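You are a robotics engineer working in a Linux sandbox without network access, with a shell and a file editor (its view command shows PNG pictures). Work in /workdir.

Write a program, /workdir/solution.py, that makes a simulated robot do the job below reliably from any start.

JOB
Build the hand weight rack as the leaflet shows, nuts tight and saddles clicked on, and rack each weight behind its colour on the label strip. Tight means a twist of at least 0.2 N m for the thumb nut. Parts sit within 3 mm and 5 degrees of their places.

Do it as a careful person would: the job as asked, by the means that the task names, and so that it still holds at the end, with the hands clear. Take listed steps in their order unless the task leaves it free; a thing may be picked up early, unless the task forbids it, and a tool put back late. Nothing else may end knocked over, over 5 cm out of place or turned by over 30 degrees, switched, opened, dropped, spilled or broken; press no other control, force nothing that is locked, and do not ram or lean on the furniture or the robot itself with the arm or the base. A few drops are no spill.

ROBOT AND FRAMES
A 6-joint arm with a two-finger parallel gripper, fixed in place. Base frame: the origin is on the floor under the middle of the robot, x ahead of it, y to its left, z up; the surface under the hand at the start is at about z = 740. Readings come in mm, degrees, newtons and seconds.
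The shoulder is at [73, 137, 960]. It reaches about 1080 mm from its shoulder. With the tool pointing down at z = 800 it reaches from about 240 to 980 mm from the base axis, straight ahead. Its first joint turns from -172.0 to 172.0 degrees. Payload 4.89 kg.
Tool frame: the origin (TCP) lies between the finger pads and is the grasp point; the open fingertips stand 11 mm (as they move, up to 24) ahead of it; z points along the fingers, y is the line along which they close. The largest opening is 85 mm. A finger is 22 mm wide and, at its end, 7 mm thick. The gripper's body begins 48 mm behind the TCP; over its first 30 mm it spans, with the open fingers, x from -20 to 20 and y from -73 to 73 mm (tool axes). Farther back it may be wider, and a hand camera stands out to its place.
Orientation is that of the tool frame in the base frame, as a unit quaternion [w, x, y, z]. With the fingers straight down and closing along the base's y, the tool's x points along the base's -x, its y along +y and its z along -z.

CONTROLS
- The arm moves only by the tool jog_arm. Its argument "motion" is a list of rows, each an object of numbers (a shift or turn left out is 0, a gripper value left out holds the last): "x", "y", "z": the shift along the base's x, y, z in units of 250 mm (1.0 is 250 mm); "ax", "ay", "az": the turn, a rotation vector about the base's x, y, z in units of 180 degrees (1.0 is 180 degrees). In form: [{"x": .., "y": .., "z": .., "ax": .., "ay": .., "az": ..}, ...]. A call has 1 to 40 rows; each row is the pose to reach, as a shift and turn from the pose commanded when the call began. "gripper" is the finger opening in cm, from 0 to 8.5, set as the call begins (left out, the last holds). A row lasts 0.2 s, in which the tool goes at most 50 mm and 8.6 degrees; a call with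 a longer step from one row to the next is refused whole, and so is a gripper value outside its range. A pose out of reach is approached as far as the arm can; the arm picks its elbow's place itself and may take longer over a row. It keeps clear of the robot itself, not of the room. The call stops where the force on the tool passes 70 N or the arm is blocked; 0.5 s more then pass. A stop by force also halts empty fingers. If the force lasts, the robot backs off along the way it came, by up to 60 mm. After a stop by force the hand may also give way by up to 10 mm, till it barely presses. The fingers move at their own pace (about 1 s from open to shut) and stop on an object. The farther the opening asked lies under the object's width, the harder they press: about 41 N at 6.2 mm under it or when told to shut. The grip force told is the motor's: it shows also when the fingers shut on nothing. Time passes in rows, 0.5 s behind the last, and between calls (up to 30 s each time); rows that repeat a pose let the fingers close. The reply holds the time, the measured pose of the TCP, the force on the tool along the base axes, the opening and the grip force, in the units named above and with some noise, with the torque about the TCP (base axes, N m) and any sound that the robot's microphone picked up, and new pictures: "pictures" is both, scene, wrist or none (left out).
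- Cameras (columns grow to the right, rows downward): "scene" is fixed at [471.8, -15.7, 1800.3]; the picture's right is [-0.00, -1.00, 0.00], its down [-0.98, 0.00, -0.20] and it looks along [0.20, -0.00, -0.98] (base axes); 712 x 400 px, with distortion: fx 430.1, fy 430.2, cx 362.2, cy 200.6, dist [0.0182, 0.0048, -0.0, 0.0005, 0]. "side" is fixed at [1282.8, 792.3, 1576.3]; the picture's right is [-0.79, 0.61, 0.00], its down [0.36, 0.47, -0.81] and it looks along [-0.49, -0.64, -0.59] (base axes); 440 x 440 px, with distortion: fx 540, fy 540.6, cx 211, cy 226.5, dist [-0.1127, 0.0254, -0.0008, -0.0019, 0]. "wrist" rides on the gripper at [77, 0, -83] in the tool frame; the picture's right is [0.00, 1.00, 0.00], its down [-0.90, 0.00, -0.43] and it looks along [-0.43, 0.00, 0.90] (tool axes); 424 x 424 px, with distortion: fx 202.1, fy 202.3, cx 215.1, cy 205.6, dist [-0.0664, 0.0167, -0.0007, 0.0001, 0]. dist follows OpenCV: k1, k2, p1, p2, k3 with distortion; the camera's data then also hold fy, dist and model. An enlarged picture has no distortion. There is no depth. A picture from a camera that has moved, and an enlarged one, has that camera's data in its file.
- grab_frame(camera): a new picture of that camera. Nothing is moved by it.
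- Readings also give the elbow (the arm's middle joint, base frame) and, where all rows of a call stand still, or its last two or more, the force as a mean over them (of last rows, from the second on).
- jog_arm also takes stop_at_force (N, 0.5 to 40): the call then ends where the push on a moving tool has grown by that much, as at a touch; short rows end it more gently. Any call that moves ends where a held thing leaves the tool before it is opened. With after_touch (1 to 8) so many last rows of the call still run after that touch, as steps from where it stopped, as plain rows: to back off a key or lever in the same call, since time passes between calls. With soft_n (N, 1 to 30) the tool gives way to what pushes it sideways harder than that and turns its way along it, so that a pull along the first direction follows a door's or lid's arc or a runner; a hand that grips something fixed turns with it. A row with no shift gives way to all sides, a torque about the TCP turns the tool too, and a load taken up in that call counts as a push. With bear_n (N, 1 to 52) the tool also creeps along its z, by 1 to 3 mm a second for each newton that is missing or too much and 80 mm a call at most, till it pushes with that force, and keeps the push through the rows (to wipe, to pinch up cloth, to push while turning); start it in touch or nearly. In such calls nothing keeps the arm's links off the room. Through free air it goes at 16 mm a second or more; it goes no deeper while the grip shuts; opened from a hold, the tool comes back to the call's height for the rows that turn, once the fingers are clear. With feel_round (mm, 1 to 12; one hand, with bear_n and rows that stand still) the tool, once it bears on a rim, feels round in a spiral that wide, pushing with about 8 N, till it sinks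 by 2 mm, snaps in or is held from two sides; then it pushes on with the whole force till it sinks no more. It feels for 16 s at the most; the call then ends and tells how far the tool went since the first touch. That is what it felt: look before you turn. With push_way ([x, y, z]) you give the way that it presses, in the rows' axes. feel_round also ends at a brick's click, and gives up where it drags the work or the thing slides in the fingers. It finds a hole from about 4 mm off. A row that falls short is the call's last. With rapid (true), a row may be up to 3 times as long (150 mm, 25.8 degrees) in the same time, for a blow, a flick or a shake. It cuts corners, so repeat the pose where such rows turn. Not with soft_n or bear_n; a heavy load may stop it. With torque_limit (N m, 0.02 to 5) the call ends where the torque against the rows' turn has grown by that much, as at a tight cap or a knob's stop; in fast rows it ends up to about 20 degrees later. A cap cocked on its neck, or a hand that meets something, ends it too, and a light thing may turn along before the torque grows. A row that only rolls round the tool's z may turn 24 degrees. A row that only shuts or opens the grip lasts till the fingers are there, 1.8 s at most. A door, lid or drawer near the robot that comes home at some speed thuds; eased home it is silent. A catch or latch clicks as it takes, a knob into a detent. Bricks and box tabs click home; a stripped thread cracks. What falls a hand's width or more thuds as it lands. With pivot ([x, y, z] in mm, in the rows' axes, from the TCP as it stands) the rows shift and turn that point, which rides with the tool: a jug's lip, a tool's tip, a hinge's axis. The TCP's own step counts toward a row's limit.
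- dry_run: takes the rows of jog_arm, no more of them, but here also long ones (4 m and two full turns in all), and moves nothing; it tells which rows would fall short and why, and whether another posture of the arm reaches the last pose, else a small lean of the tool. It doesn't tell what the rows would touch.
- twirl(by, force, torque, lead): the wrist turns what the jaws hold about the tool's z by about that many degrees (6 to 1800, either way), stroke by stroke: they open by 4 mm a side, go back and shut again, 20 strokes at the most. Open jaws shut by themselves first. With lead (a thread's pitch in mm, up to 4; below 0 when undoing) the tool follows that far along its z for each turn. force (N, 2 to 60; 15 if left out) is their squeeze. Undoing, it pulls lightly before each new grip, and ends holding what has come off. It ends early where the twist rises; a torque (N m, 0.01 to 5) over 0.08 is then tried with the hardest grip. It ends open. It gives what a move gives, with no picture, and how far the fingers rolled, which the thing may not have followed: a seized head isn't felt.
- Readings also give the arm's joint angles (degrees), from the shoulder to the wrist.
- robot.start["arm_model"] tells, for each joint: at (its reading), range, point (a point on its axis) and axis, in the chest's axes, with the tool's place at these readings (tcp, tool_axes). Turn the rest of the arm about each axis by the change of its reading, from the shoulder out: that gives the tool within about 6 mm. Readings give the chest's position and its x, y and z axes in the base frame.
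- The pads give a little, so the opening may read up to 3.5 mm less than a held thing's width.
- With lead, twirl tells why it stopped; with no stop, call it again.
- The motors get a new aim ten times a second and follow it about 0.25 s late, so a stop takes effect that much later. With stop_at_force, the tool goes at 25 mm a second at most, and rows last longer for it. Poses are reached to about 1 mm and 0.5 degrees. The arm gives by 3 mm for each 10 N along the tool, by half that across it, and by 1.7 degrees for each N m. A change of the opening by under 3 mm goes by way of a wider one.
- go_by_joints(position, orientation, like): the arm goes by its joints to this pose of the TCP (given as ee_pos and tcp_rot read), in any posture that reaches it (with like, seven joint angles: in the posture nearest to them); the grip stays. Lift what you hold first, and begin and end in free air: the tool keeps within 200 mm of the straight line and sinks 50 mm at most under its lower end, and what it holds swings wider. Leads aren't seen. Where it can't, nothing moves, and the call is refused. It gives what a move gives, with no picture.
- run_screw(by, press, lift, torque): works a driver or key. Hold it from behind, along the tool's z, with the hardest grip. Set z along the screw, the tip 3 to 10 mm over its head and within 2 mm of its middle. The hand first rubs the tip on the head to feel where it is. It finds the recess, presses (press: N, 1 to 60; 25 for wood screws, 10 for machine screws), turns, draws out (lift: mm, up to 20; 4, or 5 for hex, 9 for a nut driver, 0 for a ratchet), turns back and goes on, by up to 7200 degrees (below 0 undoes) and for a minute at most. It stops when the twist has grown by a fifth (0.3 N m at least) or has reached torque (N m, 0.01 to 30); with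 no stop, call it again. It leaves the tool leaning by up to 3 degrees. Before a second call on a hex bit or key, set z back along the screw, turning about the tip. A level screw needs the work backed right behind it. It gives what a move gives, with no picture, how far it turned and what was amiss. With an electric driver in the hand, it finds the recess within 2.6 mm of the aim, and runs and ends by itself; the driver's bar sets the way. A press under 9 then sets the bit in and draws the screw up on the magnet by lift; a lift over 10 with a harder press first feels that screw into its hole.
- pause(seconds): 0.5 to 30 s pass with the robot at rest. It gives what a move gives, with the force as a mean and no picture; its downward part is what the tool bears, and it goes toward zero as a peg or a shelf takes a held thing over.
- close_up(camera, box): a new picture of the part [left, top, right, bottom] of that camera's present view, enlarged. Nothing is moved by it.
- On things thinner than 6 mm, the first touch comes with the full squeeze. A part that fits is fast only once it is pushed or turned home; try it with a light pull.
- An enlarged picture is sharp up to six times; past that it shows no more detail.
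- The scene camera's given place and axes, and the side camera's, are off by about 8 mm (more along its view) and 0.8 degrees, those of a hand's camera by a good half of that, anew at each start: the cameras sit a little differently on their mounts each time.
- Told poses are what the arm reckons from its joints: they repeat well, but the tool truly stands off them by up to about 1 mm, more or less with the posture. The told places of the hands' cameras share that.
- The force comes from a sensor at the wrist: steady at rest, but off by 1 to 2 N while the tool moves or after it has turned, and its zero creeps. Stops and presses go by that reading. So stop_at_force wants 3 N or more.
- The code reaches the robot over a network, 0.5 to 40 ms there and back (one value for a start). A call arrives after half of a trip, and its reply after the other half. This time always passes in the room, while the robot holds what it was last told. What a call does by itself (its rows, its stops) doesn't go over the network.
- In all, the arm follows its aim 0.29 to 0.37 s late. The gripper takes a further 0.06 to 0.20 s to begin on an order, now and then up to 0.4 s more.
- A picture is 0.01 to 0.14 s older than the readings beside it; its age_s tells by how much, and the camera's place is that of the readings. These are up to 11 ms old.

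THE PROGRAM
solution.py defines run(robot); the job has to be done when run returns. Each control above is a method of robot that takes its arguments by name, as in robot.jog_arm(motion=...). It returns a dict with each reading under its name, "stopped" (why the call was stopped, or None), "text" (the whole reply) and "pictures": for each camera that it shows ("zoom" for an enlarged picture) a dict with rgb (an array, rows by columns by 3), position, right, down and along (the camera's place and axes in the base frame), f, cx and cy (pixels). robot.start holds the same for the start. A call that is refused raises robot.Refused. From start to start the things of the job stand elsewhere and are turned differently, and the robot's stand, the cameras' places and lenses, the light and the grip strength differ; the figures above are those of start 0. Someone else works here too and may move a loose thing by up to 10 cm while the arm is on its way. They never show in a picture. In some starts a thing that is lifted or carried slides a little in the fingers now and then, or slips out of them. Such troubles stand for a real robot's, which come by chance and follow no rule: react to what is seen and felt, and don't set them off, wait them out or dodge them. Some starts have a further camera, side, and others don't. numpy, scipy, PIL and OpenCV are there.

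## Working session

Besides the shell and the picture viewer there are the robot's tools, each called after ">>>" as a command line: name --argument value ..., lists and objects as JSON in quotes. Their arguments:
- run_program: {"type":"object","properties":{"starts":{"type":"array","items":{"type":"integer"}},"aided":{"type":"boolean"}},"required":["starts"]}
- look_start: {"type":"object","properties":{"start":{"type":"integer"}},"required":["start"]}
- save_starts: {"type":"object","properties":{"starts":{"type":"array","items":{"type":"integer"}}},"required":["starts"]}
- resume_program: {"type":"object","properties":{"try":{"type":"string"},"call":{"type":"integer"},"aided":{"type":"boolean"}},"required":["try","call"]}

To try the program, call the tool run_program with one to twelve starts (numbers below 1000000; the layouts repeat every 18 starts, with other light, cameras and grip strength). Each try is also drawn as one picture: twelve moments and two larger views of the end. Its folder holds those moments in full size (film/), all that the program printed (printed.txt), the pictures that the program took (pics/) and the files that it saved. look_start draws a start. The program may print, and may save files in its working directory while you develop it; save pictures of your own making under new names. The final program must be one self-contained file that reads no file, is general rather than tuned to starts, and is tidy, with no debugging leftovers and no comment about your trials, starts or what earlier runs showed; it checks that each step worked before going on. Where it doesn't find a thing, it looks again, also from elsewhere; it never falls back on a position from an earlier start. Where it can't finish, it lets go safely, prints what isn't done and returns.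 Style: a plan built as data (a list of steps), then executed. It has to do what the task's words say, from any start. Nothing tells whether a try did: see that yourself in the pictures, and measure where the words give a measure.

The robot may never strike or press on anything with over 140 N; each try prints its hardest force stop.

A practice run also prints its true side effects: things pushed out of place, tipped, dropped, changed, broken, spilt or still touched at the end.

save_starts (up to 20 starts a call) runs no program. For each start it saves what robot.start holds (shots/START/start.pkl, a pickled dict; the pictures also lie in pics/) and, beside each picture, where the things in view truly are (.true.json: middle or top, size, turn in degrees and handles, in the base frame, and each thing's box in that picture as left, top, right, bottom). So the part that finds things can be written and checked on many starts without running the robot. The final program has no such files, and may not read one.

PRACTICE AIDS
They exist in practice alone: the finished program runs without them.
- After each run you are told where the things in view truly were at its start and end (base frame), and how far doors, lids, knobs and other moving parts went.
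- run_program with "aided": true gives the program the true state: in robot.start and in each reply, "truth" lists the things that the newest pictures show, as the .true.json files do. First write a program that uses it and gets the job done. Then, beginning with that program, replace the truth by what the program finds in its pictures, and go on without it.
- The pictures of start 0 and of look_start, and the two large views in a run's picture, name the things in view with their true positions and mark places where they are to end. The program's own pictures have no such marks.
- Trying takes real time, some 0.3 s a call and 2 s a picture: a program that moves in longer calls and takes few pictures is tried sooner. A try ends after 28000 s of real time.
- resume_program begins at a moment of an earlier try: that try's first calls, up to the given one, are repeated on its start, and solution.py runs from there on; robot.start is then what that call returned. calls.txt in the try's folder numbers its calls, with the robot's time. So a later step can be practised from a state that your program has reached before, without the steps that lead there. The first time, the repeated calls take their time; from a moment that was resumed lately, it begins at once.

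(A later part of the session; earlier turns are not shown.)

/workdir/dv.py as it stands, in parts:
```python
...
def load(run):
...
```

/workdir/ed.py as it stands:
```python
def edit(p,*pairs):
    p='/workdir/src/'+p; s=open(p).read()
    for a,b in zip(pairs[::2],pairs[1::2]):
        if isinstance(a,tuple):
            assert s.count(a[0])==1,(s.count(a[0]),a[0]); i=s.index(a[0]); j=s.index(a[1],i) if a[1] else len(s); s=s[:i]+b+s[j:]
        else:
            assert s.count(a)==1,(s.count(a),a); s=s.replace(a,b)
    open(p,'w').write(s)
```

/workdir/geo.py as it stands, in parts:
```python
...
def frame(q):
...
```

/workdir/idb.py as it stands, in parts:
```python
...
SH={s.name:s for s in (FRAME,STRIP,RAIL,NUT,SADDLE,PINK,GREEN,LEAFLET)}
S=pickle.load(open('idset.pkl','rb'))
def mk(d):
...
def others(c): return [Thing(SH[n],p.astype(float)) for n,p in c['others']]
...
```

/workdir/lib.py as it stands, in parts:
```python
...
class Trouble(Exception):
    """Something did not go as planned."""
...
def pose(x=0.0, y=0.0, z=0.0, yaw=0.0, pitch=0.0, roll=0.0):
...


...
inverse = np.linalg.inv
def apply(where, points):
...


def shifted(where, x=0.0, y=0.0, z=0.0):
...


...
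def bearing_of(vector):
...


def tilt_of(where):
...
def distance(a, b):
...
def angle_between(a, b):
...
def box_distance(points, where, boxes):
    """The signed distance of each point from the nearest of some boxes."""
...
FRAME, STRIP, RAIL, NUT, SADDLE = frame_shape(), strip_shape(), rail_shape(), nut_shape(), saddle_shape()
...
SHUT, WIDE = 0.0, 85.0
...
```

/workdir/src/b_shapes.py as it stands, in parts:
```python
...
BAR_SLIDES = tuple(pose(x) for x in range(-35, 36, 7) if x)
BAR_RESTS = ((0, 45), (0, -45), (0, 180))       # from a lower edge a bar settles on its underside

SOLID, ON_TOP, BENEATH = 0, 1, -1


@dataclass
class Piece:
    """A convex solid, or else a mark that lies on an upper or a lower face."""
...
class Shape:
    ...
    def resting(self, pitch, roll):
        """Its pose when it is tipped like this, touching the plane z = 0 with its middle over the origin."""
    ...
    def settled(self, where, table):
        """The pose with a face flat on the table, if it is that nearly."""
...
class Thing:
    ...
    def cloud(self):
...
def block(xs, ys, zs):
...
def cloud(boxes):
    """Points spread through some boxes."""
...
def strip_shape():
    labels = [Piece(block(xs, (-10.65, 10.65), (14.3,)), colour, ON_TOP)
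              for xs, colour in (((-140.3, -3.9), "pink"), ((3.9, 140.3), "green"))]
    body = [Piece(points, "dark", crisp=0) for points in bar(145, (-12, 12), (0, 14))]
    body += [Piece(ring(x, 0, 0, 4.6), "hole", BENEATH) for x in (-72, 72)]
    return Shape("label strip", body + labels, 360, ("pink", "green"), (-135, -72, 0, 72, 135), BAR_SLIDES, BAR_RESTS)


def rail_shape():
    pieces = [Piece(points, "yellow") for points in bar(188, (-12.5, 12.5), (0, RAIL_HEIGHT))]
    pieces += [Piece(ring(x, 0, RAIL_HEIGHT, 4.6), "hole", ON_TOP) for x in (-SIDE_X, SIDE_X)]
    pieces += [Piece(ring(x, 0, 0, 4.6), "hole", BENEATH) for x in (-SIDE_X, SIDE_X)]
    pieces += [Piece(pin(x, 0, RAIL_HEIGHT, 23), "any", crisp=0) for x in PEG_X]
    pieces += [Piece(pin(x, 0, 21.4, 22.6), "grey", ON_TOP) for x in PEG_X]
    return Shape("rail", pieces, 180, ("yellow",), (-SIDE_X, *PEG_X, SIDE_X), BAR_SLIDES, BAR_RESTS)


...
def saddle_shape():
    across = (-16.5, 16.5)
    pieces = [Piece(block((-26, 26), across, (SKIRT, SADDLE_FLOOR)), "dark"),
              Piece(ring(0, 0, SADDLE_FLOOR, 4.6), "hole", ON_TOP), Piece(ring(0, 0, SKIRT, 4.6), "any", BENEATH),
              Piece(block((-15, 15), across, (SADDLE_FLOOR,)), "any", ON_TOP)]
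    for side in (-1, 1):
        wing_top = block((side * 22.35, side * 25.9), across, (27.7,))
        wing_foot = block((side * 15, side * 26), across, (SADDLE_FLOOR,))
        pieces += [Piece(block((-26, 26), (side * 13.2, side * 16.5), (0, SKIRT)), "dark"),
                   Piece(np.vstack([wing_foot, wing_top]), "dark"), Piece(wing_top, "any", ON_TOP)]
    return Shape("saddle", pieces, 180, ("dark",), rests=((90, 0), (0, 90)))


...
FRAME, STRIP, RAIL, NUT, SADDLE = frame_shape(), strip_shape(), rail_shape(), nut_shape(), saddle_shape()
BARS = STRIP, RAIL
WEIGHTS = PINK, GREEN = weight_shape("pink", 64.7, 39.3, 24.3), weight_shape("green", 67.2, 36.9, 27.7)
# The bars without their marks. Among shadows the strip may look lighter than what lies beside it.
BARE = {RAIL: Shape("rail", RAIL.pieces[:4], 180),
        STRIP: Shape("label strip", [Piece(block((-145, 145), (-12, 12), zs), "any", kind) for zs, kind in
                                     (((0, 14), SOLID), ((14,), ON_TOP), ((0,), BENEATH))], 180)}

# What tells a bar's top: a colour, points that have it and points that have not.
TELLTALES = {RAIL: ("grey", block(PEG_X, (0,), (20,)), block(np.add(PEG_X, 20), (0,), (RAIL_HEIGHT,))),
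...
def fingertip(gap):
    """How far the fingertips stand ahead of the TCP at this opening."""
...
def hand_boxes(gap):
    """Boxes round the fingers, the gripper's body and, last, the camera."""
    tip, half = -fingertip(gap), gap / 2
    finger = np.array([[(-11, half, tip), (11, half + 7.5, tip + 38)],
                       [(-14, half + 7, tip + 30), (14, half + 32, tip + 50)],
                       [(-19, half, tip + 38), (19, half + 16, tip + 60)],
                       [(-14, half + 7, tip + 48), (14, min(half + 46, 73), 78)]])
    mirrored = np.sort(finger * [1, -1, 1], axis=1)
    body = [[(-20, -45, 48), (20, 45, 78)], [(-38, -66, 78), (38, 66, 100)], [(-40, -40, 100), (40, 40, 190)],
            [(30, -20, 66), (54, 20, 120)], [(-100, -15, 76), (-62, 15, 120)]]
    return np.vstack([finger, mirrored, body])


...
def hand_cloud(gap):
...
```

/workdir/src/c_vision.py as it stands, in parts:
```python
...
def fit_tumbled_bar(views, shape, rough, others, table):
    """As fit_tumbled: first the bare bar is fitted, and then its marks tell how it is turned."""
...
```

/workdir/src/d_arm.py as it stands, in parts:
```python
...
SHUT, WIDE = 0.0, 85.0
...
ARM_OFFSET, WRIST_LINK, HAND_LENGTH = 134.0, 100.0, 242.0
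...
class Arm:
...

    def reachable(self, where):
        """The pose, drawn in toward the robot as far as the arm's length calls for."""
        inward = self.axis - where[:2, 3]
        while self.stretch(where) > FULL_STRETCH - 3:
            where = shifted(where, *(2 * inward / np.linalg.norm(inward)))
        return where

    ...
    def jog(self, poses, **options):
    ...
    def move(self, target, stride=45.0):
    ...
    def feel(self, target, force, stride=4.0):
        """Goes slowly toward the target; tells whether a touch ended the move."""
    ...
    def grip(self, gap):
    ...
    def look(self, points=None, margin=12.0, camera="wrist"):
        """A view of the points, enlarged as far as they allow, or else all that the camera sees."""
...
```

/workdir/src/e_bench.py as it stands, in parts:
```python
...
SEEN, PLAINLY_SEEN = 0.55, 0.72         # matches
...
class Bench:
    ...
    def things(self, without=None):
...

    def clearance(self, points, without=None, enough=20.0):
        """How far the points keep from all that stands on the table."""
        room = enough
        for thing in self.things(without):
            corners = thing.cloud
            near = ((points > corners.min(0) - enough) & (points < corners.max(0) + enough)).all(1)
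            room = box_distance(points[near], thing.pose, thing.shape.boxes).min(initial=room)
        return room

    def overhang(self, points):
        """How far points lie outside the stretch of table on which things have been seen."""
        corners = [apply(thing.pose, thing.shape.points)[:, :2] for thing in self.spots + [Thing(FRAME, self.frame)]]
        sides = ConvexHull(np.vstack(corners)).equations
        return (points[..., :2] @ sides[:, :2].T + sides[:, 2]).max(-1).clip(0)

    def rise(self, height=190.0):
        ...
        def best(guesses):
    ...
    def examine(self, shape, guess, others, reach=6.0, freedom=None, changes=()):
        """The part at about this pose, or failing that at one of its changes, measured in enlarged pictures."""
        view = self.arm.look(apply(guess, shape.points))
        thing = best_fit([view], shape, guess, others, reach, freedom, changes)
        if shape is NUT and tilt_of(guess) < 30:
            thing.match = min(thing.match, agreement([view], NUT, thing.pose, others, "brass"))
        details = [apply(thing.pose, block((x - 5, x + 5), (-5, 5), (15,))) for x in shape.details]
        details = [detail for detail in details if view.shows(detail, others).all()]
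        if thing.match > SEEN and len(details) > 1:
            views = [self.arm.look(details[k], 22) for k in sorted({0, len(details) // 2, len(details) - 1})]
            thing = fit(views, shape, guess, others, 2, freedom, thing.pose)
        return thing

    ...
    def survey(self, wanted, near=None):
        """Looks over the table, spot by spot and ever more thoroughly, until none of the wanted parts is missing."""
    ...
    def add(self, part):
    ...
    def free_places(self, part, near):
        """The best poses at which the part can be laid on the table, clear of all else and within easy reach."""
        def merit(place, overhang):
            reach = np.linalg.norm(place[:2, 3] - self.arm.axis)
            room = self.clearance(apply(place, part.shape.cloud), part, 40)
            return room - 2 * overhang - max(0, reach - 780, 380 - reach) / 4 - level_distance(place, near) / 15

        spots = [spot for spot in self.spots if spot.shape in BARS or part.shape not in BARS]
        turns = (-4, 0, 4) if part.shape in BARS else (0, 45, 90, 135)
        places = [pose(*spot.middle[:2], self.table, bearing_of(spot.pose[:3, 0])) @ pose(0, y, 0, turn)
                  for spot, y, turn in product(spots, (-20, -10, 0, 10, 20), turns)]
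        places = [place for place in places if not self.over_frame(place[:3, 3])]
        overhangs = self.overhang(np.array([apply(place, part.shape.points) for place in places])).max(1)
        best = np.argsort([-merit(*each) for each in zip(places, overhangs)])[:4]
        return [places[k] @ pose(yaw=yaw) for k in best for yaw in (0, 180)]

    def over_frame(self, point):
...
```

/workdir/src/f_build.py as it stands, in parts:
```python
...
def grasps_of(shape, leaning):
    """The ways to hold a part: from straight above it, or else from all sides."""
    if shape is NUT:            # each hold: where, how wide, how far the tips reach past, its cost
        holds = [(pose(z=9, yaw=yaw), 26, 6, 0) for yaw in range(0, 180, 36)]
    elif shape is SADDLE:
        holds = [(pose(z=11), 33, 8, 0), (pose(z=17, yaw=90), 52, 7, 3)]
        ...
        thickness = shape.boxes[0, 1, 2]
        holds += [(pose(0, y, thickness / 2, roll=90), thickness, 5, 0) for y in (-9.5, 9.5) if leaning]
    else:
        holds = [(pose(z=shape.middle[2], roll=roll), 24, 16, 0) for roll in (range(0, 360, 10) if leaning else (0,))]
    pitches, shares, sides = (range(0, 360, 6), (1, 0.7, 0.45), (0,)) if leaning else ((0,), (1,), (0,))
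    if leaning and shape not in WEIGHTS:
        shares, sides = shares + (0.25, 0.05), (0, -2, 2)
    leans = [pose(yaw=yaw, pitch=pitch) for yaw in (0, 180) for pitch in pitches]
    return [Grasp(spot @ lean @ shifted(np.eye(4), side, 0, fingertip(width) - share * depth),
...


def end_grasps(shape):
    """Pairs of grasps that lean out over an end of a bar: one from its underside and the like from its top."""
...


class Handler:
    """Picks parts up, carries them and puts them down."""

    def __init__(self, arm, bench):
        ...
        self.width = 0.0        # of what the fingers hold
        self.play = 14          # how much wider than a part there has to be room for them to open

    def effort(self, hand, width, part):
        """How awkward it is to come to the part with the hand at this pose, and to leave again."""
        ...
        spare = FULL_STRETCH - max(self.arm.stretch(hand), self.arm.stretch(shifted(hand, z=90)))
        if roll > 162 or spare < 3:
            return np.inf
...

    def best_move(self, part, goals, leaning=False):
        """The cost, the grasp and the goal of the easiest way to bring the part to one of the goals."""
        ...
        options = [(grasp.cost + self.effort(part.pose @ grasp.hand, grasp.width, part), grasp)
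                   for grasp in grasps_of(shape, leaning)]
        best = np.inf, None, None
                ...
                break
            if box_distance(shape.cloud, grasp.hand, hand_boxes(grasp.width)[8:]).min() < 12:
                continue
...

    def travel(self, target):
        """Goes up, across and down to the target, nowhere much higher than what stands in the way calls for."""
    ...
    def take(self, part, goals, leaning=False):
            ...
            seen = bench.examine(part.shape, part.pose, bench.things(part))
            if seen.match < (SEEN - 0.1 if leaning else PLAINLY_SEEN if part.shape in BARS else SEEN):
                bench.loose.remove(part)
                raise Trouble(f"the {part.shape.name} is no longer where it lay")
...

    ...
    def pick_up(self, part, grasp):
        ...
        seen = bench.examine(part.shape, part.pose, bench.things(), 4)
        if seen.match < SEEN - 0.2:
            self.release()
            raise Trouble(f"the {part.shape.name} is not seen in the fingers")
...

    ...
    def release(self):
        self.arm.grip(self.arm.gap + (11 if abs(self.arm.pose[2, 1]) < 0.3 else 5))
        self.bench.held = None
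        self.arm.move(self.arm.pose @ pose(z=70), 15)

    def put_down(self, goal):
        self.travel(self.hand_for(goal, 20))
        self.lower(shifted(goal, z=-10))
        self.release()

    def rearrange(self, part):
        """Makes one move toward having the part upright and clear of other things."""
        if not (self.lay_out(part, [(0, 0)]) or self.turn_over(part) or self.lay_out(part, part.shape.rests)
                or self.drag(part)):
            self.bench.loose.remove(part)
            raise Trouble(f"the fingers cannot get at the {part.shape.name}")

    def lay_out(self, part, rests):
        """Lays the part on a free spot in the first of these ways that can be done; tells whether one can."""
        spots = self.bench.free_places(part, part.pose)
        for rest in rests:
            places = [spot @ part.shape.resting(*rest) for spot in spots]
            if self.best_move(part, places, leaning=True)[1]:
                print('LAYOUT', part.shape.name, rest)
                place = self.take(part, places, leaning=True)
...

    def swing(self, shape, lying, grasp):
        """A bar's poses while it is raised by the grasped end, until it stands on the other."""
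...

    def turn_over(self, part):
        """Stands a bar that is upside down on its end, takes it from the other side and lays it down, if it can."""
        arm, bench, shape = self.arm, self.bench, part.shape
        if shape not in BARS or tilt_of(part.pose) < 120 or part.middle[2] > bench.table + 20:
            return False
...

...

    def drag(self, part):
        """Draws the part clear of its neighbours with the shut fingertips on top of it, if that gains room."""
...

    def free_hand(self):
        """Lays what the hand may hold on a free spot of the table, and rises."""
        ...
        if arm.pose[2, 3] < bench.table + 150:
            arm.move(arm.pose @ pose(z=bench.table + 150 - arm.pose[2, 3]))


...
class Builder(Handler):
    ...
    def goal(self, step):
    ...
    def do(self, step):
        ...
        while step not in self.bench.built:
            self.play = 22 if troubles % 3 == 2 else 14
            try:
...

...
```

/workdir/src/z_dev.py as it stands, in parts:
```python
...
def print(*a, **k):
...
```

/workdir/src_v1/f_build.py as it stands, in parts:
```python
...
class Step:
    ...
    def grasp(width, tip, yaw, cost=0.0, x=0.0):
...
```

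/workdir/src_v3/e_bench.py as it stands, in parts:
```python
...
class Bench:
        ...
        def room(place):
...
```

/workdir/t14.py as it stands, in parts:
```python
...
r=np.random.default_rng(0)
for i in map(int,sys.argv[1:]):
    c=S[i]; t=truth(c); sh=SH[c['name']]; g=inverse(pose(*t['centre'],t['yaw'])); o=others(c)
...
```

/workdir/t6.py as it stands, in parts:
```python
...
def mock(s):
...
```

View /workdir/v/a.png

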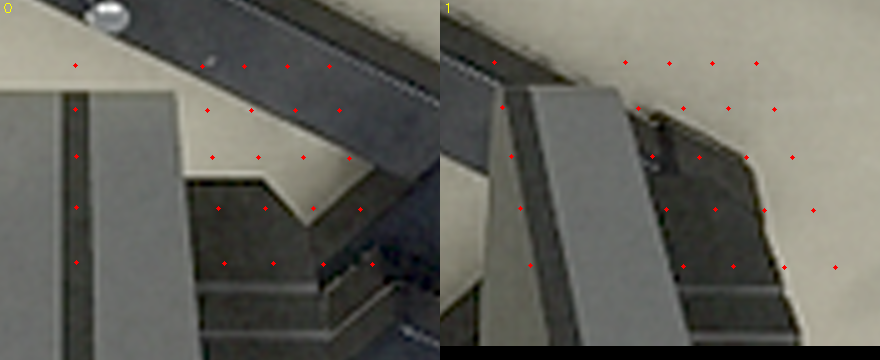

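```bash
cd /workdir && python3 - <<'E'
from ed import edit
edit('b_shapes.py', '''(11, half + 7.5, tip + 38)],
''','''(11, half + 7.5, tip + 38)],
                       [(-9, half + 7, tip + 6), (9, half + 13.5, tip + 38)],
''',
('BARE = {','# What tells'), '''BARE = {RAIL: Shape("rail", RAIL.pieces[:4], 180, lookalikes=BAR_SLIDES),
        STRIP: Shape("label strip", [Piece(piece.points, "any") for piece in STRIP.pieces[:4]]
                     + [Piece(block((-145, 145), (-12, 12), (z,)), "any", kind) for z, kind in ((14, ON_TOP), (0, BENEATH))],
                     180, lookalikes=BAR_SLIDES)}

''',
('BAR_RESTS =','\nSOLID, ON_TOP'), '''ON_EDGE = ((0, 46), (0, -46))           # from a lower edge a bar settles on its underside
''',
'(-135, -72, 0, 72, 135), BAR_SLIDES, BAR_RESTS)', '(-135, -72, 0, 72, 135), BAR_SLIDES,\n                 ON_EDGE + ((0, 90), (0, -90), (0, 180)))',
'SIDE_X), BAR_SLIDES, BAR_RESTS)', 'SIDE_X), BAR_SLIDES,\n                 ON_EDGE + ((0, 100), (0, 144)))')
edit('d_arm.py', '''    def reachable(self, where):''', '''    def cramped(self, where):
        """Whether the wrist would come too near the robot's body."""
        wrist = apply(where, (0, 0, HAND_LENGTH))[:2]
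        return np.linalg.norm(wrist - self.axis) < 250 + 110 * np.sin(np.radians(tilt_of(where)))

    def reachable(self, where):''')
edit('e_bench.py', '''        view = self.arm.look(apply(guess, shape.points))
        thing = best''', '''        view = self.arm.look(apply(guess, shape.points))
        if shape in BARS and tilt_of(guess) > 30:
            shape, reach = BARE[shape], 3
        thing = best''')
edit('f_build.py',
'''        holds += [(pose(0, y, thickness / 2, roll=90), thickness, 5, 0) for y in (-9.5, 9.5) if leaning]
''','''        if leaning:             # also by its thickness, and across two opposite edges
            diagonal = shape.size[1], thickness
            holds += [(pose(0, y, thickness / 2, roll=90), thickness, 5, 0) for y in (-9.5, 9.5)]
            holds += [(pose(z=thickness / 2, roll=side * bearing_of(diagonal)), np.hypot(*diagonal) - 1, 9, 2)
                      for side in (-1, 1)]
''',
'self.play = 14          #', 'self.play = PLAY        #',
'''@dataclass
class Grasp:''', '''PLAY = 6


@dataclass
class Grasp:''',
'if roll > 162 or spare < 3:', 'if roll > 162 or spare < 3 or self.arm.cramped(hand):',
'hand_boxes(grasp.width)[8:]', 'hand_boxes(grasp.width)[-5:]',
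'self.play = 22 if troubles % 3 == 2 else 14', 'self.play = PLAY + (0, 0, 6, -4)[troubles % 4]',
'''            if seen.match < (SEEN - 0.1 if leaning else PLAINLY_SEEN if part.shape in BARS else SEEN):
''','''            if seen.match < least_match(part):
''',
'        if seen.match < SEEN - 0.2:\n', '        if seen.match < least_match(part) - (0.1 if part.shape in BARS else 0.2):\n',
'''class Handler:''', '''def least_match(part):
    """The match that a part has at least if it lies where it is thought to."""
    if tilt_of(part.pose) > 2:
        return SEEN - 0.1
    return PLAINLY_SEEN if part.shape in BARS else SEEN


class Handler:''',
'''        self.bench.held = None
        self.arm.move(self.arm.pose @ pose(z=70), 15)
''','''        self.bench.held = None
        self.withdraw(70)

    def withdraw(self, way):
        with suppress(OutOfReach):
            self.arm.move(self.arm.pose @ pose(z=way), 15)
''',
'places = [spot @ part.shape.resting(*rest) for spot in spots]', 'places = [spot @ pose(z=6 * any(rest)) @ part.shape.resting(*rest) for spot in spots]',
('    def drag(self, part):', '    def free_hand(self):'),
'''    def room_round(self, part):
        """How much room there is round and over the part, and above all round its middle."""
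        whole = np.vstack([part.cloud + (0, 0, z) for z in (0, 20, 40)])
        middle = whole[np.linalg.norm(whole[:, :2] - part.middle[:2], axis=1) < 30]
        return self.bench.clearance(middle, part, 30) + self.bench.clearance(whole, part, 30) / 4

    def best_drag(self, mover, part):
        """The room that the part gains by the best drag of the mover, the hand's pose for that and its way."""
        bench, lying, points = self.bench, mover.pose, mover.cloud
        top = points[np.linalg.norm(points[:, :2] - mover.middle[:2], axis=1) < 16]
        top = top[top[:, 2] > top[:, 2].max() - 1.5].mean(0)
        hands = [pose(*top, yaw, lean) @ pose(-11 * np.sign(lean), 0, fingertip(SHUT))
                 for yaw in bearing_of(lying[:3, 0]) + np.arange(0, 360, 30) for lean in (0, 20, 40, 55)]
        hand = min(hands, key=lambda each: self.effort(each, SHUT, mover))
        moved = np.vstack([points, apply(hand, hand_cloud(SHUT))])
        ways, tightest = [np.zeros(3)], min(bench.clearance(moved, mover), 0) - 1
        for yaw in bearing_of(lying[:3, 0]) + np.arange(0, 360, 30):
            line = [pose(yaw=yaw)[:3, 0] * far for far in range(6, 150, 6)]
            ways += takewhile(lambda way: bench.clearance(moved + way, mover, 5) > tightest, line)
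        merits = []
        for way in ways:
            mover.pose = shifted(lying, *way)
            merits.append(self.room_round(part) - bench.overhang(points + way).max() - np.linalg.norm(way) / 10)
        mover.pose = lying
        gain = max(merits) - merits[0] if self.effort(hand, SHUT, mover) < np.inf else 0
        return gain, hand, ways[np.argmax(merits)]

    def make_room(self, part):
        """Draws the part or a neighbour aside, with the shut fingertips on top of it, if that gains room."""
        arm, bench = self.arm, self.bench
        drags = {mover: self.best_drag(mover, part) for mover in bench.loose
                 if box_distance(part.cloud, mover.pose, mover.shape.boxes).min() < 20}
        mover = max(drags, key=lambda each: drags[each][0])
        gain, hand, way = drags[mover]
        if gain < 2:
            return False
        print('DRAG', mover.shape.name, way.round(), mover is part, '%.0f' % gain)
        arm.grip(SHUT)
        self.travel(hand @ pose(z=50))
        bench.loose = [each for each in bench.loose if each not in (part, mover)]
        if not arm.feel(shifted(hand, z=5), 6, 5):
            arm.feel(shifted(hand, z=-6), 6, 2)
        shares = np.r_[0, 0, 0, 0, np.linspace(0, 1, int(min(np.linalg.norm(way) / 2.5 + 2, 35))), 1]
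        arm.jog([shifted(arm.pose, *share * way) for share in shares], bear_n=12, push_way=[0, 0, -1])
        arm.move(shifted(arm.pose, z=6))
        self.withdraw(70)
        bench.survey([part.shape, mover.shape], part.middle)
        return True

''',
'or self.drag(part)):','or self.make_room(part)):',
'''            arm.move(arm.pose @ pose(z=bench.table + 150 - arm.pose[2, 3]))
''','''            self.withdraw(60)
        bench.rise()
''',
'''        if shape not in BARS or tilt_of(part.pose) < 120 or part.middle[2] > bench.table + 20:''',
'''        if shape is not STRIP or tilt_of(part.pose) < 170 or part.middle[2] > bench.table + 10:''')
E
./build.sh; export OMP_NUM_THREADS=1; python3 t6.py 2>&1 | cut -c1-150 | head -20
cat > t15.py <<'E'
"""kinematic chain of recovery moves from logged situations"""
from idb import *; import t6, lib
from multiprocessing import Pool
def chain(B,part,goal):
    b=B.bench; log=[]
    for _ in range(6):
        if tilt_of(part.pose)<2 and B.best_move(part,[goal])[0]<np.inf: return log+['OK']
        def lay(rests):
            spots=b.free_places(part,part.pose)
            for rest in rests:
                c,g,pl=B.best_move(part,[s@pose(z=6*any(rest))@part.shape.resting(*rest) for s in spots],True)
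                if g:
                    log.append('lay%s c%.0f w%.0f t%.0f/%.0f'%(rest,c,g.width,tilt_of(part.pose@g.hand),tilt_of(pl@g.hand)))
                    if part.shape in BARS:
                        r=np.degrees(np.arctan2(pl[2,1],pl[2,2])); r=0 if abs(r)<55 else np.sign(r)*90 if abs(r)<120 else r
                        pl=pose(*apply(pl,part.shape.middle)[:2],b.table,bearing_of(pl[:3,0]))@part.shape.resting(0,r)
                    part.pose=shifted(pl,z=b.table-apply(pl,part.shape.points)[:,2].min()); return True
        if lay([(0,0)]): continue
        class Go(Exception): pass
        def go(*a): raise Go
        B.travel=go; lib.print=lambda *a:0
        try: B.turn_over(part)
        except Go: log.append('turn'); part.pose=pose(*part.middle[:2],b.table,bearing_of(part.pose[:3,0])); continue
        if lay(B.rests_for(part) if hasattr(B,'rests_for') else part.shape.rests): continue
        drags={m:B.best_drag(m,part) for m in b.loose if box_distance(part.cloud,m.pose,m.shape.boxes).min()<20}
        m=max(drags,key=lambda e:drags[e][0])
        if drags[m][0]<2: return log+['NOGET room %.0f'%B.room_round(part)]
        log.append('drag%s %.0f g%.0f'%('' if m is part else 'N',np.linalg.norm(drags[m][2]),drags[m][0])); m.pose=shifted(m.pose,*drags[m][2])
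    return log+['LOOP']
def case(i):
    c=S[i]; sh=SH[c['name']]; V=[mk(v) for v in c['views']]; o=others(c); B=t6.mock(int(c['run'].split('start')[1])%18); b=B.bench
    st=pickle.load(open('runs/%s/states.pkl'%c['run'],'rb')); st=st[min(st)]
    b.spots=[Thing(SH[n],np.array(p)) for n,p in st['spots']]; b.frame=o[0].pose; b.table=b.frame[2,3]; b.leaflet=o[-1]
    b.loose=[t for t in o[1:-1] if not b.over_frame(t.middle)]; b.built={k:Thing(t.shape,inverse(b.frame)@t.pose) for k,t in enumerate(o[1:-1]) if b.over_frame(t.middle)}
    try: P=np.load('/tmp/id%d.npy'%i)
    except OSError: P=sh.settled(fit_tumbled_bar(V,sh,c['rough'],o,b.table).pose,b.table); np.save('/tmp/id%d.npy'%i,P)
    part=Thing(sh,P); b.add(part)
    return B,part,B.goal(B.plan[min(len(b.built),2) if sh is STRIP or b.built else 1])
def one(i):
    B,part,g=case(i); t=time.time(); a='%d %s t%.0f y%.0f'%(i,part.shape.name[-4:],tilt_of(part.pose),apply(inverse(B.bench.facing),part.middle)[1])
    return a+' '+'; '.join(chain(B,part,g))+' %.0fs'%(time.time()-t)
if __name__=='__main__':
    for l in Pool(2).map(one,[int(a) for a in sys.argv[1:]]): print(l)
E
timeout 500 python3 t15.py 0 1 2 4 17 18 29 30 32 36 39 45 61 62 63 67 72 73 81 97
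```

```text
0 L0.7 2 1 7 1 1 1 1 2 2 2 2 1 1 1 [green r977 lean 5.2 t21 2s]
1 L0.8 2 1 7 1 1 1 1 2 2 2 2 1 1 1 [green r988 lean 2.9 t24 2s]
2 L0.8 2 1 1 1 1 1 2 2 2 3 2 1 [pink  r924 lean 2.5 t12 2s] 4 [green r1002 lean 5.7 t31 2s]
3 L1.0 3 1 1 1 1 2 2 2 2 2 2 1 1 1 [green r959 lean 4.8 t20 2s]
4 L0.8 2 2 2 1 2 2 2 1 2 2 2 1 1 1 1
5 L1.0 2 2 7 1 2 1 2 2 2 2 2 1 1 1 [green r917 lean 2.3 t10 3s]
6 L0.8 2 2 2 1 2 2 2 2 2 2 2 1 1 1 1
7 L0.7 2 1 2 1 1 2 2 2 2 2 2 1 [pink  r928 lean 2.5 t12 3s] 1 [green r1023 lean 7.8 t32 2s]
8 L0.8 2 2 2 1 2 1 2 2 2 2 2 1 2 1 [green r1021 lean 7.6 t32 1s]
9 L0.8 2 1 6 1 1 1 1 2 2 2 2 1 1 1 [green r964 lean 3.2 t24 3s]
10 L1.0 2 1 3 1 1 1 1 2 2 2 6 1 [pink  r917 lean 1.6 t6 2s] 1 [green r972 lean 3.9 t21 2s]
11 L1.0 2 1 2 1 2 2 2 2 2 2 2 1 1 1 3
12 L1.0 2 2 7 1 2 1 1 1 1 2 2 1 8 1 1
13 L0.7 3 1 1 1 1 1 2 2 2 2 6 1 4 1 [green r985 lean 4.9 t30 2s]
14 L1.0 2 1 2 1 2 1 1 1 2 2 2 1 4 1 [green r939 lean 2.2 t16 3s]
15 L0.8 2 2 2 1 2 1 1 1 2 2 2 1 2 1 4
16 L1.0 2 2 2 1 2 1 1 1 1 2 2 1 1 1 1
17 L1.0 6 2 2 2 2 2 2 2 1 2 2 1 1 1 1
```

```bash
cd /workdir && sed -i 's/Pool(2).map(one,\[int(a) for a in sys.argv\[1:\]\]): print(l)/Pool(2).imap_unordered(one,[int(a) for a in sys.argv[1:]]): print(l,flush=True)/' t15.py; export OMP_NUM_THREADS=1; timeout 400 python3 t15.py 0 1 2 4 17 18 29 30 32 36 39 45 61 62 63 67 72 73 81 97
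```

```text
0 trip t90 y-248 lay(0, 46) c6 w14 t30/51; OK 13s
2 trip t90 y-251 lay(0, 46) c5 w14 t0/44; OK 11s
1 rail t0 y-76 lay(0, 46) c12 w29 t32/13; OK 54s
4 rail t144 y124 lay(0, 100) c14 w29 t3/47; lay(0, 46) c4 w16 t0/44; OK 39s
17 trip t90 y-151 lay(0, 46) c10 w14 t0/44; OK 12s
29 rail t144 y-263 lay(0, 46) c12 w16 t54/44; OK 5s
30 rail t3 y-67 lay(0, 0) c1 w25 t3/0; OK 18s
18 rail t70 y-101 NOGET room 2 27s
36 rail t90 y-141 lay(0, 46) c8 w16 t0/44; OK 27s
39 rail t144 y-148 lay(0, 144) c3 w29 t3/3; lay(0, 144) c3 w29 t3/3; lay(0, 144) c3 w29 t3/3; lay(0, 144) c3 w29 t3/3; lay(0, 144) c3 w29 t3/3; lay(0, 144) c3 w29 t3/3; LOOP 154s
45 trip t90 y-168 lay(0, -46) c14 w14 t0/44; OK 22s
61 rail t70 y-66 lay(0, 46) c5 w16 t20/44; OK 30s
62 trip t180 y-280 turn; OK 3s
32 rail t180 y-140 lay(0, 144) c7 w25 t0/36; lay(0, 144) c4 w29 t3/3; lay(0, 144) c4 w29 t3/3; lay(0, 144) c4 w29 t3/3; lay(0, 144) c4 w29 t3/3; lay(0, 144) c4 w29 t3/3; LOOP 246s
63 rail t57 y-163 lay(0, 46) c10 w29 t24/13; OK 10s
67 rail t90 y-134 lay(0, 46) c4 w16 t12/45; OK 12s
72 rail t17 y-61 lay(0, 0) c4 w25 t17/0; OK 22s
```

```bash
cd /workdir && python3 - <<'E'
from ed import edit
edit('e_bench.py', ('    def clearance(self, points','    def overhang('),
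'''    def clearances(self, points, without=None, enough=20.0):
        """How far each point keeps from all that stands on the table."""
        room = np.full(len(points), float(enough))
        for thing in self.things(without):
            corners = thing.cloud
            near = ((points > corners.min(0) - enough) & (points < corners.max(0) + enough)).all(1)
            if near.any():
                room[near] = np.minimum(room[near], box_distance(points[near], thing.pose, thing.shape.boxes))
        return room

    def clearance(self, points, without=None, enough=20.0):
        return self.clearances(points, without, enough).min()

''',
'''        best = np.argsort([-merit(*each) for each in zip(places, overhangs)])[:4]
        return [places[k] @ pose(yaw=yaw) for k in best for yaw in (0, 180)]
''','''        best = []
        for k in np.argsort([-merit(*each) for each in zip(places, overhangs)]):
            if len(best) < 5 and all(distance(places[k], each) > 15 or angle_between(places[k], each) > 30
                                     for each in best):
                best.append(places[k])
        return [place @ pose(yaw=yaw) for place in best for yaw in (0, 180)[:1 + (part.shape.symmetry != 180)]]
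''')
edit('b_shapes.py','ON_EDGE + ((0, 100), (0, 144))','ON_EDGE + ((0, 108), (0, -108), (0, 144), (0, -144))',
'rests=((90, 0), (0, 90))','rests=((90, 0), (-90, 0), (0, 90), (0, -90))')
edit('f_build.py',
'''    pitches, shares, sides = (range(0, 360, 6), (1, 0.7, 0.45), (0,)) if leaning else ((0,), (1,), (0,))
    if leaning and shape not in WEIGHTS:
        shares, sides = shares + (0.25, 0.05), (0, -2, 2)
''','''    if not leaning:
        pitches, shares, sides = (0,), (1,), (0,)
    elif shape in BARS:
        pitches, shares, sides = range(0, 360, 15), (1, 0.6, 0.2), (0,)
    elif shape in WEIGHTS:
        pitches, shares, sides = range(0, 360, 6), (1, 0.7, 0.45), (0,)
    else:
        pitches, shares, sides = range(0, 360, 6), (1, 0.7, 0.45, 0.25, 0.05), (0, -2, 2)
''',
('        for rest in rests:\n            places', '                print(\'LAYOUT\''),
'''        for rest, lift in product(rests, (4, 12)):
            places = [spot @ pose(z=lift * any(rest)) @ part.shape.resting(*rest) for spot in spots]
            places = [place for place in places if self.worth_moving(part, place)]
            if places and self.best_move(part, places, leaning=True)[1]:
''',
'''    def lay_out(self, part, rests):''', '''    def room_round(self, part, where):
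        """A measure of the room round and over the part at this pose, and above all round its middle."""
        points = np.vstack([apply(where, part.shape.cloud) + (0, 0, z) for z in (0, 20)])
        weights = np.tile(1 + 8 * (np.abs(part.shape.cloud[:, 0]) < 30), 2)
        return np.average(np.sqrt(self.bench.clearances(points, part, 30).clip(0)), weights=weights) ** 2

    def worth_moving(self, part, place):
        """Whether the place is free, and the part would be more nearly upright or have more room there."""
        return self.bench.clearance(apply(place, part.shape.cloud), part) > 5 and (
            tilt_of(place) < max(tilt_of(part.pose) - 15, 1)
            or self.room_round(part, place) > self.room_round(part, part.pose) + 2 or self.bench.over_frame(part.middle))

    def lay_out(self, part, rests):''',
('    def room_round(self, part):','    def best_drag('),'',
'self.room_round(part) - bench.overhang(points + way).max() - np.linalg.norm(way) / 10)',
'self.room_round(part, part.pose) - bench.overhang(points + way).max() / 3\n                          - np.linalg.norm(way) / 50)',
'if gain < 2:','if gain < 0.5:')
s=open('t15.py').read()
s=s.replace('''            for rest in rests:
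                c,g,pl=B.best_move(part,[s@pose(z=6*any(rest))@part.shape.resting(*rest) for s in spots],True)
''','''            for rest,lift in product(rests,(4,12)):
                P=[p for p in [s@pose(z=lift*any(rest))@part.shape.resting(*rest) for s in spots] if B.worth_moving(part,p)]
                if not P: continue
                c,g,pl=B.best_move(part,P,True)
''').replace("drags[m][0]<2","drags[m][0]<.5").replace("B.room_round(part)","B.room_round(part,part.pose)").replace("'lay%s c","'lay%s+%d c").replace("%(rest,c,","%(rest,lift,c,")
open('t15.py','w').write(s)
E
./build.sh; export OMP_NUM_THREADS=1; timeout 400 python3 t15.py 0 1 2 4 17 18 29 30 32 36 39 45 61 62 63 67 72 73 81 97
```

```text
0 trip t90 y-248 lay(0, 46)+4 c6 w14 t30/51; OK 2s
2 trip t90 y-251 lay(0, 46)+4 c5 w14 t0/44; OK 1s
1 rail t0 y-76 lay(0, 46)+4 c12 w29 t32/13; OK 6s
4 rail t144 y124 lay(0, 108)+4 c12 w29 t3/39; lay(0, 46)+4 c4 w16 t0/44; OK 5s
17 trip t90 y-151 lay(0, 46)+4 c10 w14 t0/44; OK 2s
29 rail t144 y-263 lay(0, 46)+4 c12 w16 t54/44; OK 1s
30 rail t3 y-67 lay(0, 0)+4 c1 w25 t3/0; OK 2s
32 rail t180 y-140 lay(0, 144)+4 c9 w25 t0/36; lay(0, 108)+12 c10 w29 t3/39; lay(0, 46)+4 c10 w16 t0/44; OK 21s
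36 rail t90 y-141 lay(0, 46)+4 c11 w16 t0/44; OK 3s
18 rail t70 y-101 dragN 30 g6; drag 12 g6; dragN 12 g2; drag 6 g1; lay(0, 46)+4 c15 w16 t20/44; OK 31s
45 trip t90 y-168 lay(0, -46)+4 c17 w14 t0/44; OK 2s
39 rail t144 y-148 lay(0, 108)+12 c10 w29 t3/39; lay(0, 46)+4 c10 w16 t0/44; OK 6s
62 trip t180 y-280 turn; OK 0s
61 rail t70 y-66 lay(0, 46)+4 c5 w16 t20/44; OK 3s
63 rail t57 y-163 NOGET room 29 3s
67 rail t90 y-134 lay(0, 46)+4 c4 w16 t0/44; OK 1s
72 rail t17 y-61 lay(0, 0)+4 c5 w25 t17/0; OK 2s
73 rail t144 y116 drag 36 g10; lay(0, 108)+4 c19 w29 t3/39; lay(0, 46)+4 c4 w16 t0/44; OK 11s
81 trip t90 y-177 lay(0, 46)+4 c9 w14 t0/44; OK 1s
97 rail t90 y-40 lay(0, 46)+4 c4 w16 t0/44; OK 3s
```

```bash
cd /workdir && python3 - <<'E'
from ed import edit
edit('f_build.py','max(tilt_of(part.pose) - 15, 1)','max(tilt_of(part.pose) - 15, 50)')
E
./build.sh; cat > t16.py <<'E'
"""random small-part situations"""
from t15 import *
def one(k):
    r=np.random.default_rng(k); B=t6.mock(k%18); b=B.bench; j=int(r.choice([3,4,5,6,8,10,12,13,15])); st=B.plan[j]
    b.spots=[Thing(p.shape,p.pose) for p in b.loose]
    for s in B.plan[:j]:
        b.built[s]=Thing(s.shape,inverse(b.frame)@B.goal(s)); ps=[p for p in b.loose if p.shape is s.shape]
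        if len(ps)>(s.shape is st.shape): b.loose.remove(ps[0])
    part=[p for p in b.loose if p.shape is st.shape][0]; g=B.goal(st); sh=st.shape; p0=part.pose[:2,3].copy()
    rests={NUT:[(0,0),(0,180),(-90,0)],SADDLE:[(0,0),(0,180),(90,0),(0,90)]}.get(sh,[(0,0)]); rest=rests[r.integers(len(rests))]
    while True:
        xy=p0+r.random()*1.1*(g[:2,3]-p0)+r.normal(size=2)*25; part.pose=pose(*xy,b.table,r.random()*360)@sh.resting(*rest)
        if b.clearance(part.cloud,part)>0.5: break
    t=time.time(); a='%d st%d %s %s %s'%(k,j,sh.name[-6:],rest,apply(inverse(b.frame),part.middle)[:2].round())
    return a+' '+re.sub(r' [cwtg][0-9/]+','','; '.join(chain(B,part,g)))+' %.0fs'%(time.time()-t)
if __name__=='__main__':
    for l in Pool(2).imap_unordered(one,range(int(sys.argv[1]),int(sys.argv[2]))): print(l,flush=True)
E
export OMP_NUM_THREADS=1; timeout 550 python3 t16.py 0 30
```

```text
0 st13 weight (0, 0) [-254.   10.] OK 0s
2 st13 weight (0, 0) [-311.  -59.] lay(0, 0)+4; OK 2s
3 st13 weight (0, 0) [256.  59.] OK 0s
1 st8 saddle (90, 0) [243.  69.] NOGET room 30 5s
4 st12 saddle (0, 90) [292. -46.] lay(0, 0)+4; OK 3s
5 st12 saddle (0, 90) [269. -52.] lay(0, 0)+4; OK 2s
6 st8 saddle (90, 0) [240. -22.] lay(0, 0)+4; OK 3s
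7 st15 weight (0, 0) [-298.   10.] lay(0, 0)+4; OK 3s
9 st6 saddle (0, 90) [ 200. -139.] lay(0, 0)+4; OK 2s
10 st12 saddle (0, 90) [327. -96.] lay(0, 0)+4; OK 2s
11 st4 mb nut (0, 0) [-17.  12.] OK 0s
8 st12 saddle (0, 180) [239. -99.] lay(90, 0)+4; lay(0, 0)+4; OK 14s
12 st10 saddle (0, 180) [ 239. -161.] lay(90, 0)+4; lay(0, 0)+4; OK 11s
13 st15 weight (0, 0) [72. -6.] NOGET room 20 34s
15 st15 weight (0, 0) [-257.   81.] OK 0s
14 st4 mb nut (-90, 0) [ -1. 117.] drag 18; NOGET room 28 33s
17 st12 saddle (0, 90) [ 264. -108.] lay(0, 0)+4; OK 3s
18 st15 weight (0, 0) [-279.   56.] lay(0, 0)+4; OK 3s
19 st10 saddle (0, 180) [368. -91.] lay(90, 0)+4; lay(0, 0)+4; OK 10s
20 st15 weight (0, 0) [-275.   20.] lay(0, 0)+4; OK 4s
21 st5 saddle (0, 90) [-161.  106.] drag 36; lay(0, 0)+4; OK 24s
22 st12 saddle (0, 180) [375. -77.] lay(90, 0)+4; lay(0, 0)+4; OK 12s
23 st3 mb nut (-90, 0) [-204.  -41.] lay(0, 0)+4; OK 4s
24 st6 saddle (0, 180) [ 150. -119.] lay(90, 0)+4; lay(0, 0)+4; OK 22s
25 st8 saddle (0, 0) [300.  60.] OK 0s
26 st13 weight (0, 0) [-292.    3.] OK 0s
27 st3 mb nut (-90, 0) [-197. -167.] lay(0, 0)+4; OK 2s
28 st10 saddle (0, 90) [247. -30.] NOGET room 30 7s
29 st15 weight (0, 0) [-280.  174.] OK 0s
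16 st8 saddle (90, 0) [143.  15.] drag 30; NOGET room 26 110s
```

```bash
cd /workdir && python3 - <<'E'
from ed import edit
edit('f_build.py',
'''def end_grasps(shape):''', '''def crooked_grasps(part):
    """Grasps from straight above at any turn of the hand. They hold the part by its corners or else square it up."""
    points = apply(part.pose, part.shape.points)
    widths = {yaw: np.ptp(points @ pose(yaw=yaw)[:3, 1]) for yaw in range(0, 360, 10)}
    return [Grasp(inverse(part.pose) @ pose(*part.middle, yaw) @ pose(z=fingertip(width) - 3), width, 8)
            for yaw, width in widths.items() if width < WIDE - 20]


def end_grasps(shape):''',
'for grasp in grasps_of(shape, leaning)]', 'for grasp in grasps_of(shape, leaning) + (crooked_grasps(part) if leaning else [])]',
('    def rearrange(self, part):','    def room_round('), '''    def rearrange(self, part):
        """Makes one move toward having the part upright and clear of other things."""
        bench, shape = self.bench, part.shape
        spots = bench.free_places(part, part.pose)
        tipped = [[spot @ pose(z=lift) @ shape.resting(*rest) for spot in spots]
                  for rest, lift in product(shape.rests, (4, 12) if shape in BARS else (2,))]
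        better = [[place for place in places if self.is_better(part, place)] for places in tipped]
        other = [bench.random.permutation(places)[:2] for places in tipped]
        if not (self.lay_out(part, [spots]) or self.turn_over(part) or self.lay_out(part, better)
                or self.make_room(part) or self.lay_out(part, other)):
            bench.loose.remove(part)
            raise Trouble(f"the fingers cannot get at the {shape.name}")

''',
('    def worth_moving(','    def swing('), '''    def is_better(self, part, place):
        """Whether the part would be more nearly upright at the place, or else easier to get at."""
        return (tilt_of(place) < max(tilt_of(part.pose) - 15, 50) or self.bench.over_frame(part.middle)
                or self.room_round(part, place) > self.room_round(part, part.pose) + 2)

    def lay_out(self, part, choices):
        """Brings the part to a place in the first of these lists for which that can be done; tells whether it can."""
        for places in choices:
            places = [place for place in places if self.bench.clearance(apply(place, part.shape.cloud), part) > 5]
            if places and self.best_move(part, places, leaning=True)[1]:
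                print('LAYOUT', part.shape.name, round(tilt_of(places[0])))
                place = self.take(part, places, leaning=True)
                self.put_down(place)
                self.bench.survey([part.shape], place[:3, 3])
                return True
        return False

''')
s=open('t15.py').read()
s=s[:s.index('def chain')]+'''def chain(B,part,goal):
    b=B.bench; log=[]; lib.print=lambda *a: log.append(' '.join(map(str,(a[0][:4],)+a[2:]))) if a[0]!='TURNOVER' else log.append('TURN')
    class Go(Exception): pass
    def take(p,places,leaning):
        c,g,pl=B.best_move(part,places,True); log[-1]+=' c%.0f w%.0f t%.0f/%.0f'%(c,g.width,tilt_of(part.pose@g.hand),tilt_of(pl@g.hand))
        if part.shape in BARS:
            r=np.degrees(np.arctan2(pl[2,1],pl[2,2])); r=0 if abs(r)<55 else np.sign(r)*90 if abs(r)<120 else r
            pl=pose(*apply(pl,part.shape.middle)[:2],b.table,bearing_of(pl[:3,0]))@part.shape.resting(0,r)
        part.pose=shifted(pl,z=b.table-apply(pl,part.shape.points)[:,2].min()); raise Go
    def travel(t):
        f=sys._getframe(1).f_locals
        if 'mover' in f: f['mover'].pose=shifted(f['mover'].pose,*f['way'])
        else: part.pose=f['upright']
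        raise Go
    B.take=take; B.travel=travel; B.arm.grip=lambda g:0
    for _ in range(6):
        if tilt_of(part.pose)<2 and B.best_move(part,[goal])[0]<np.inf: return log+['OK']
        try: B.rearrange(part)
        except Go: pass
        except Trouble: return log+['NOGET']
    return log+['LOOP']
'''+s[s.index('def case'):]
open('t15.py','w').write(s)
s=open('t16.py').read().replace("range(int(sys.argv[1]),int(sys.argv[2]))","map(int,sys.argv[1:])"); open('t16.py','w').write(s)
E
./build.sh; export OMP_NUM_THREADS=1; timeout 550 python3 t16.py 1 14 16 28 $(seq 30 62) | grep -v -E "\] OK|\] LAYO 0; OK" | cut -c1-150
```

```text
1 st8 saddle (90, 0) [243.  69.] LAYO 90; LAYO 0; OK 14s
14 st4 mb nut (-90, 0) [ -1. 117.] DRAG [ 2. 18.  0.] True 2; LAYO 90; LAYO 0; OK 56s
16 st8 saddle (90, 0) [143.  15.] DRAG [22. 21.  0.] True 8; LAYO 90; LAYO 0; OK 58s
28 st10 saddle (0, 90) [247. -30.] LAYO 90; LAYO 0; OK 25s
37 st4 mb nut (-90, 0) [ 74. -34.] NOGET 21s
38 st5 saddle (0, 180) [ 163. -147.] LAYO 90; LAYO 0; OK 24s
35 st3 mb nut (0, 180) [-230. -134.] LAYO 90; LAYO 90; LAYO 90; LAYO 90; LAYO 0; OK 72s
41 st10 saddle (0, 90) [217. -42.] LAYO 90; LAYO 0; OK 23s
40 st10 saddle (90, 0) [70.  1.] DRAG [ 7. -9. -0.] True 2; LAYO 90; LAYO 90; LAYO 0; OK 87s
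49 st3 mb nut (0, 180) [158. 265.] LAYO 90; LAYO 0; OK 20s
48 st4 mb nut (0, 180) [-1.  6.] NOGET 52s
52 st15 weight (0, 0) [43. -8.] NOGET 17s
57 st3 mb nut (-90, 0) [162. 160.] LAYO 90; LAYO 0; OK 25s
58 st8 saddle (0, 180) [117. -16.] NOGET 100s
53 st12 saddle (0, 0) [102.  12.] DRAG [-3.  5.  0.] True 1; NOGET 192s
60 st4 mb nut (0, 0) [-64. -26.] NOGET 51s
62 st8 saddle (90, 0) [280.  44.] DRAG [4. 4. 0.] True 1; LAYO 90; LAYO 0; OK 20s
61 st6 saddle (0, 180) [  -8. -121.] LAYO 90; LAYO 0; OK 44s
```

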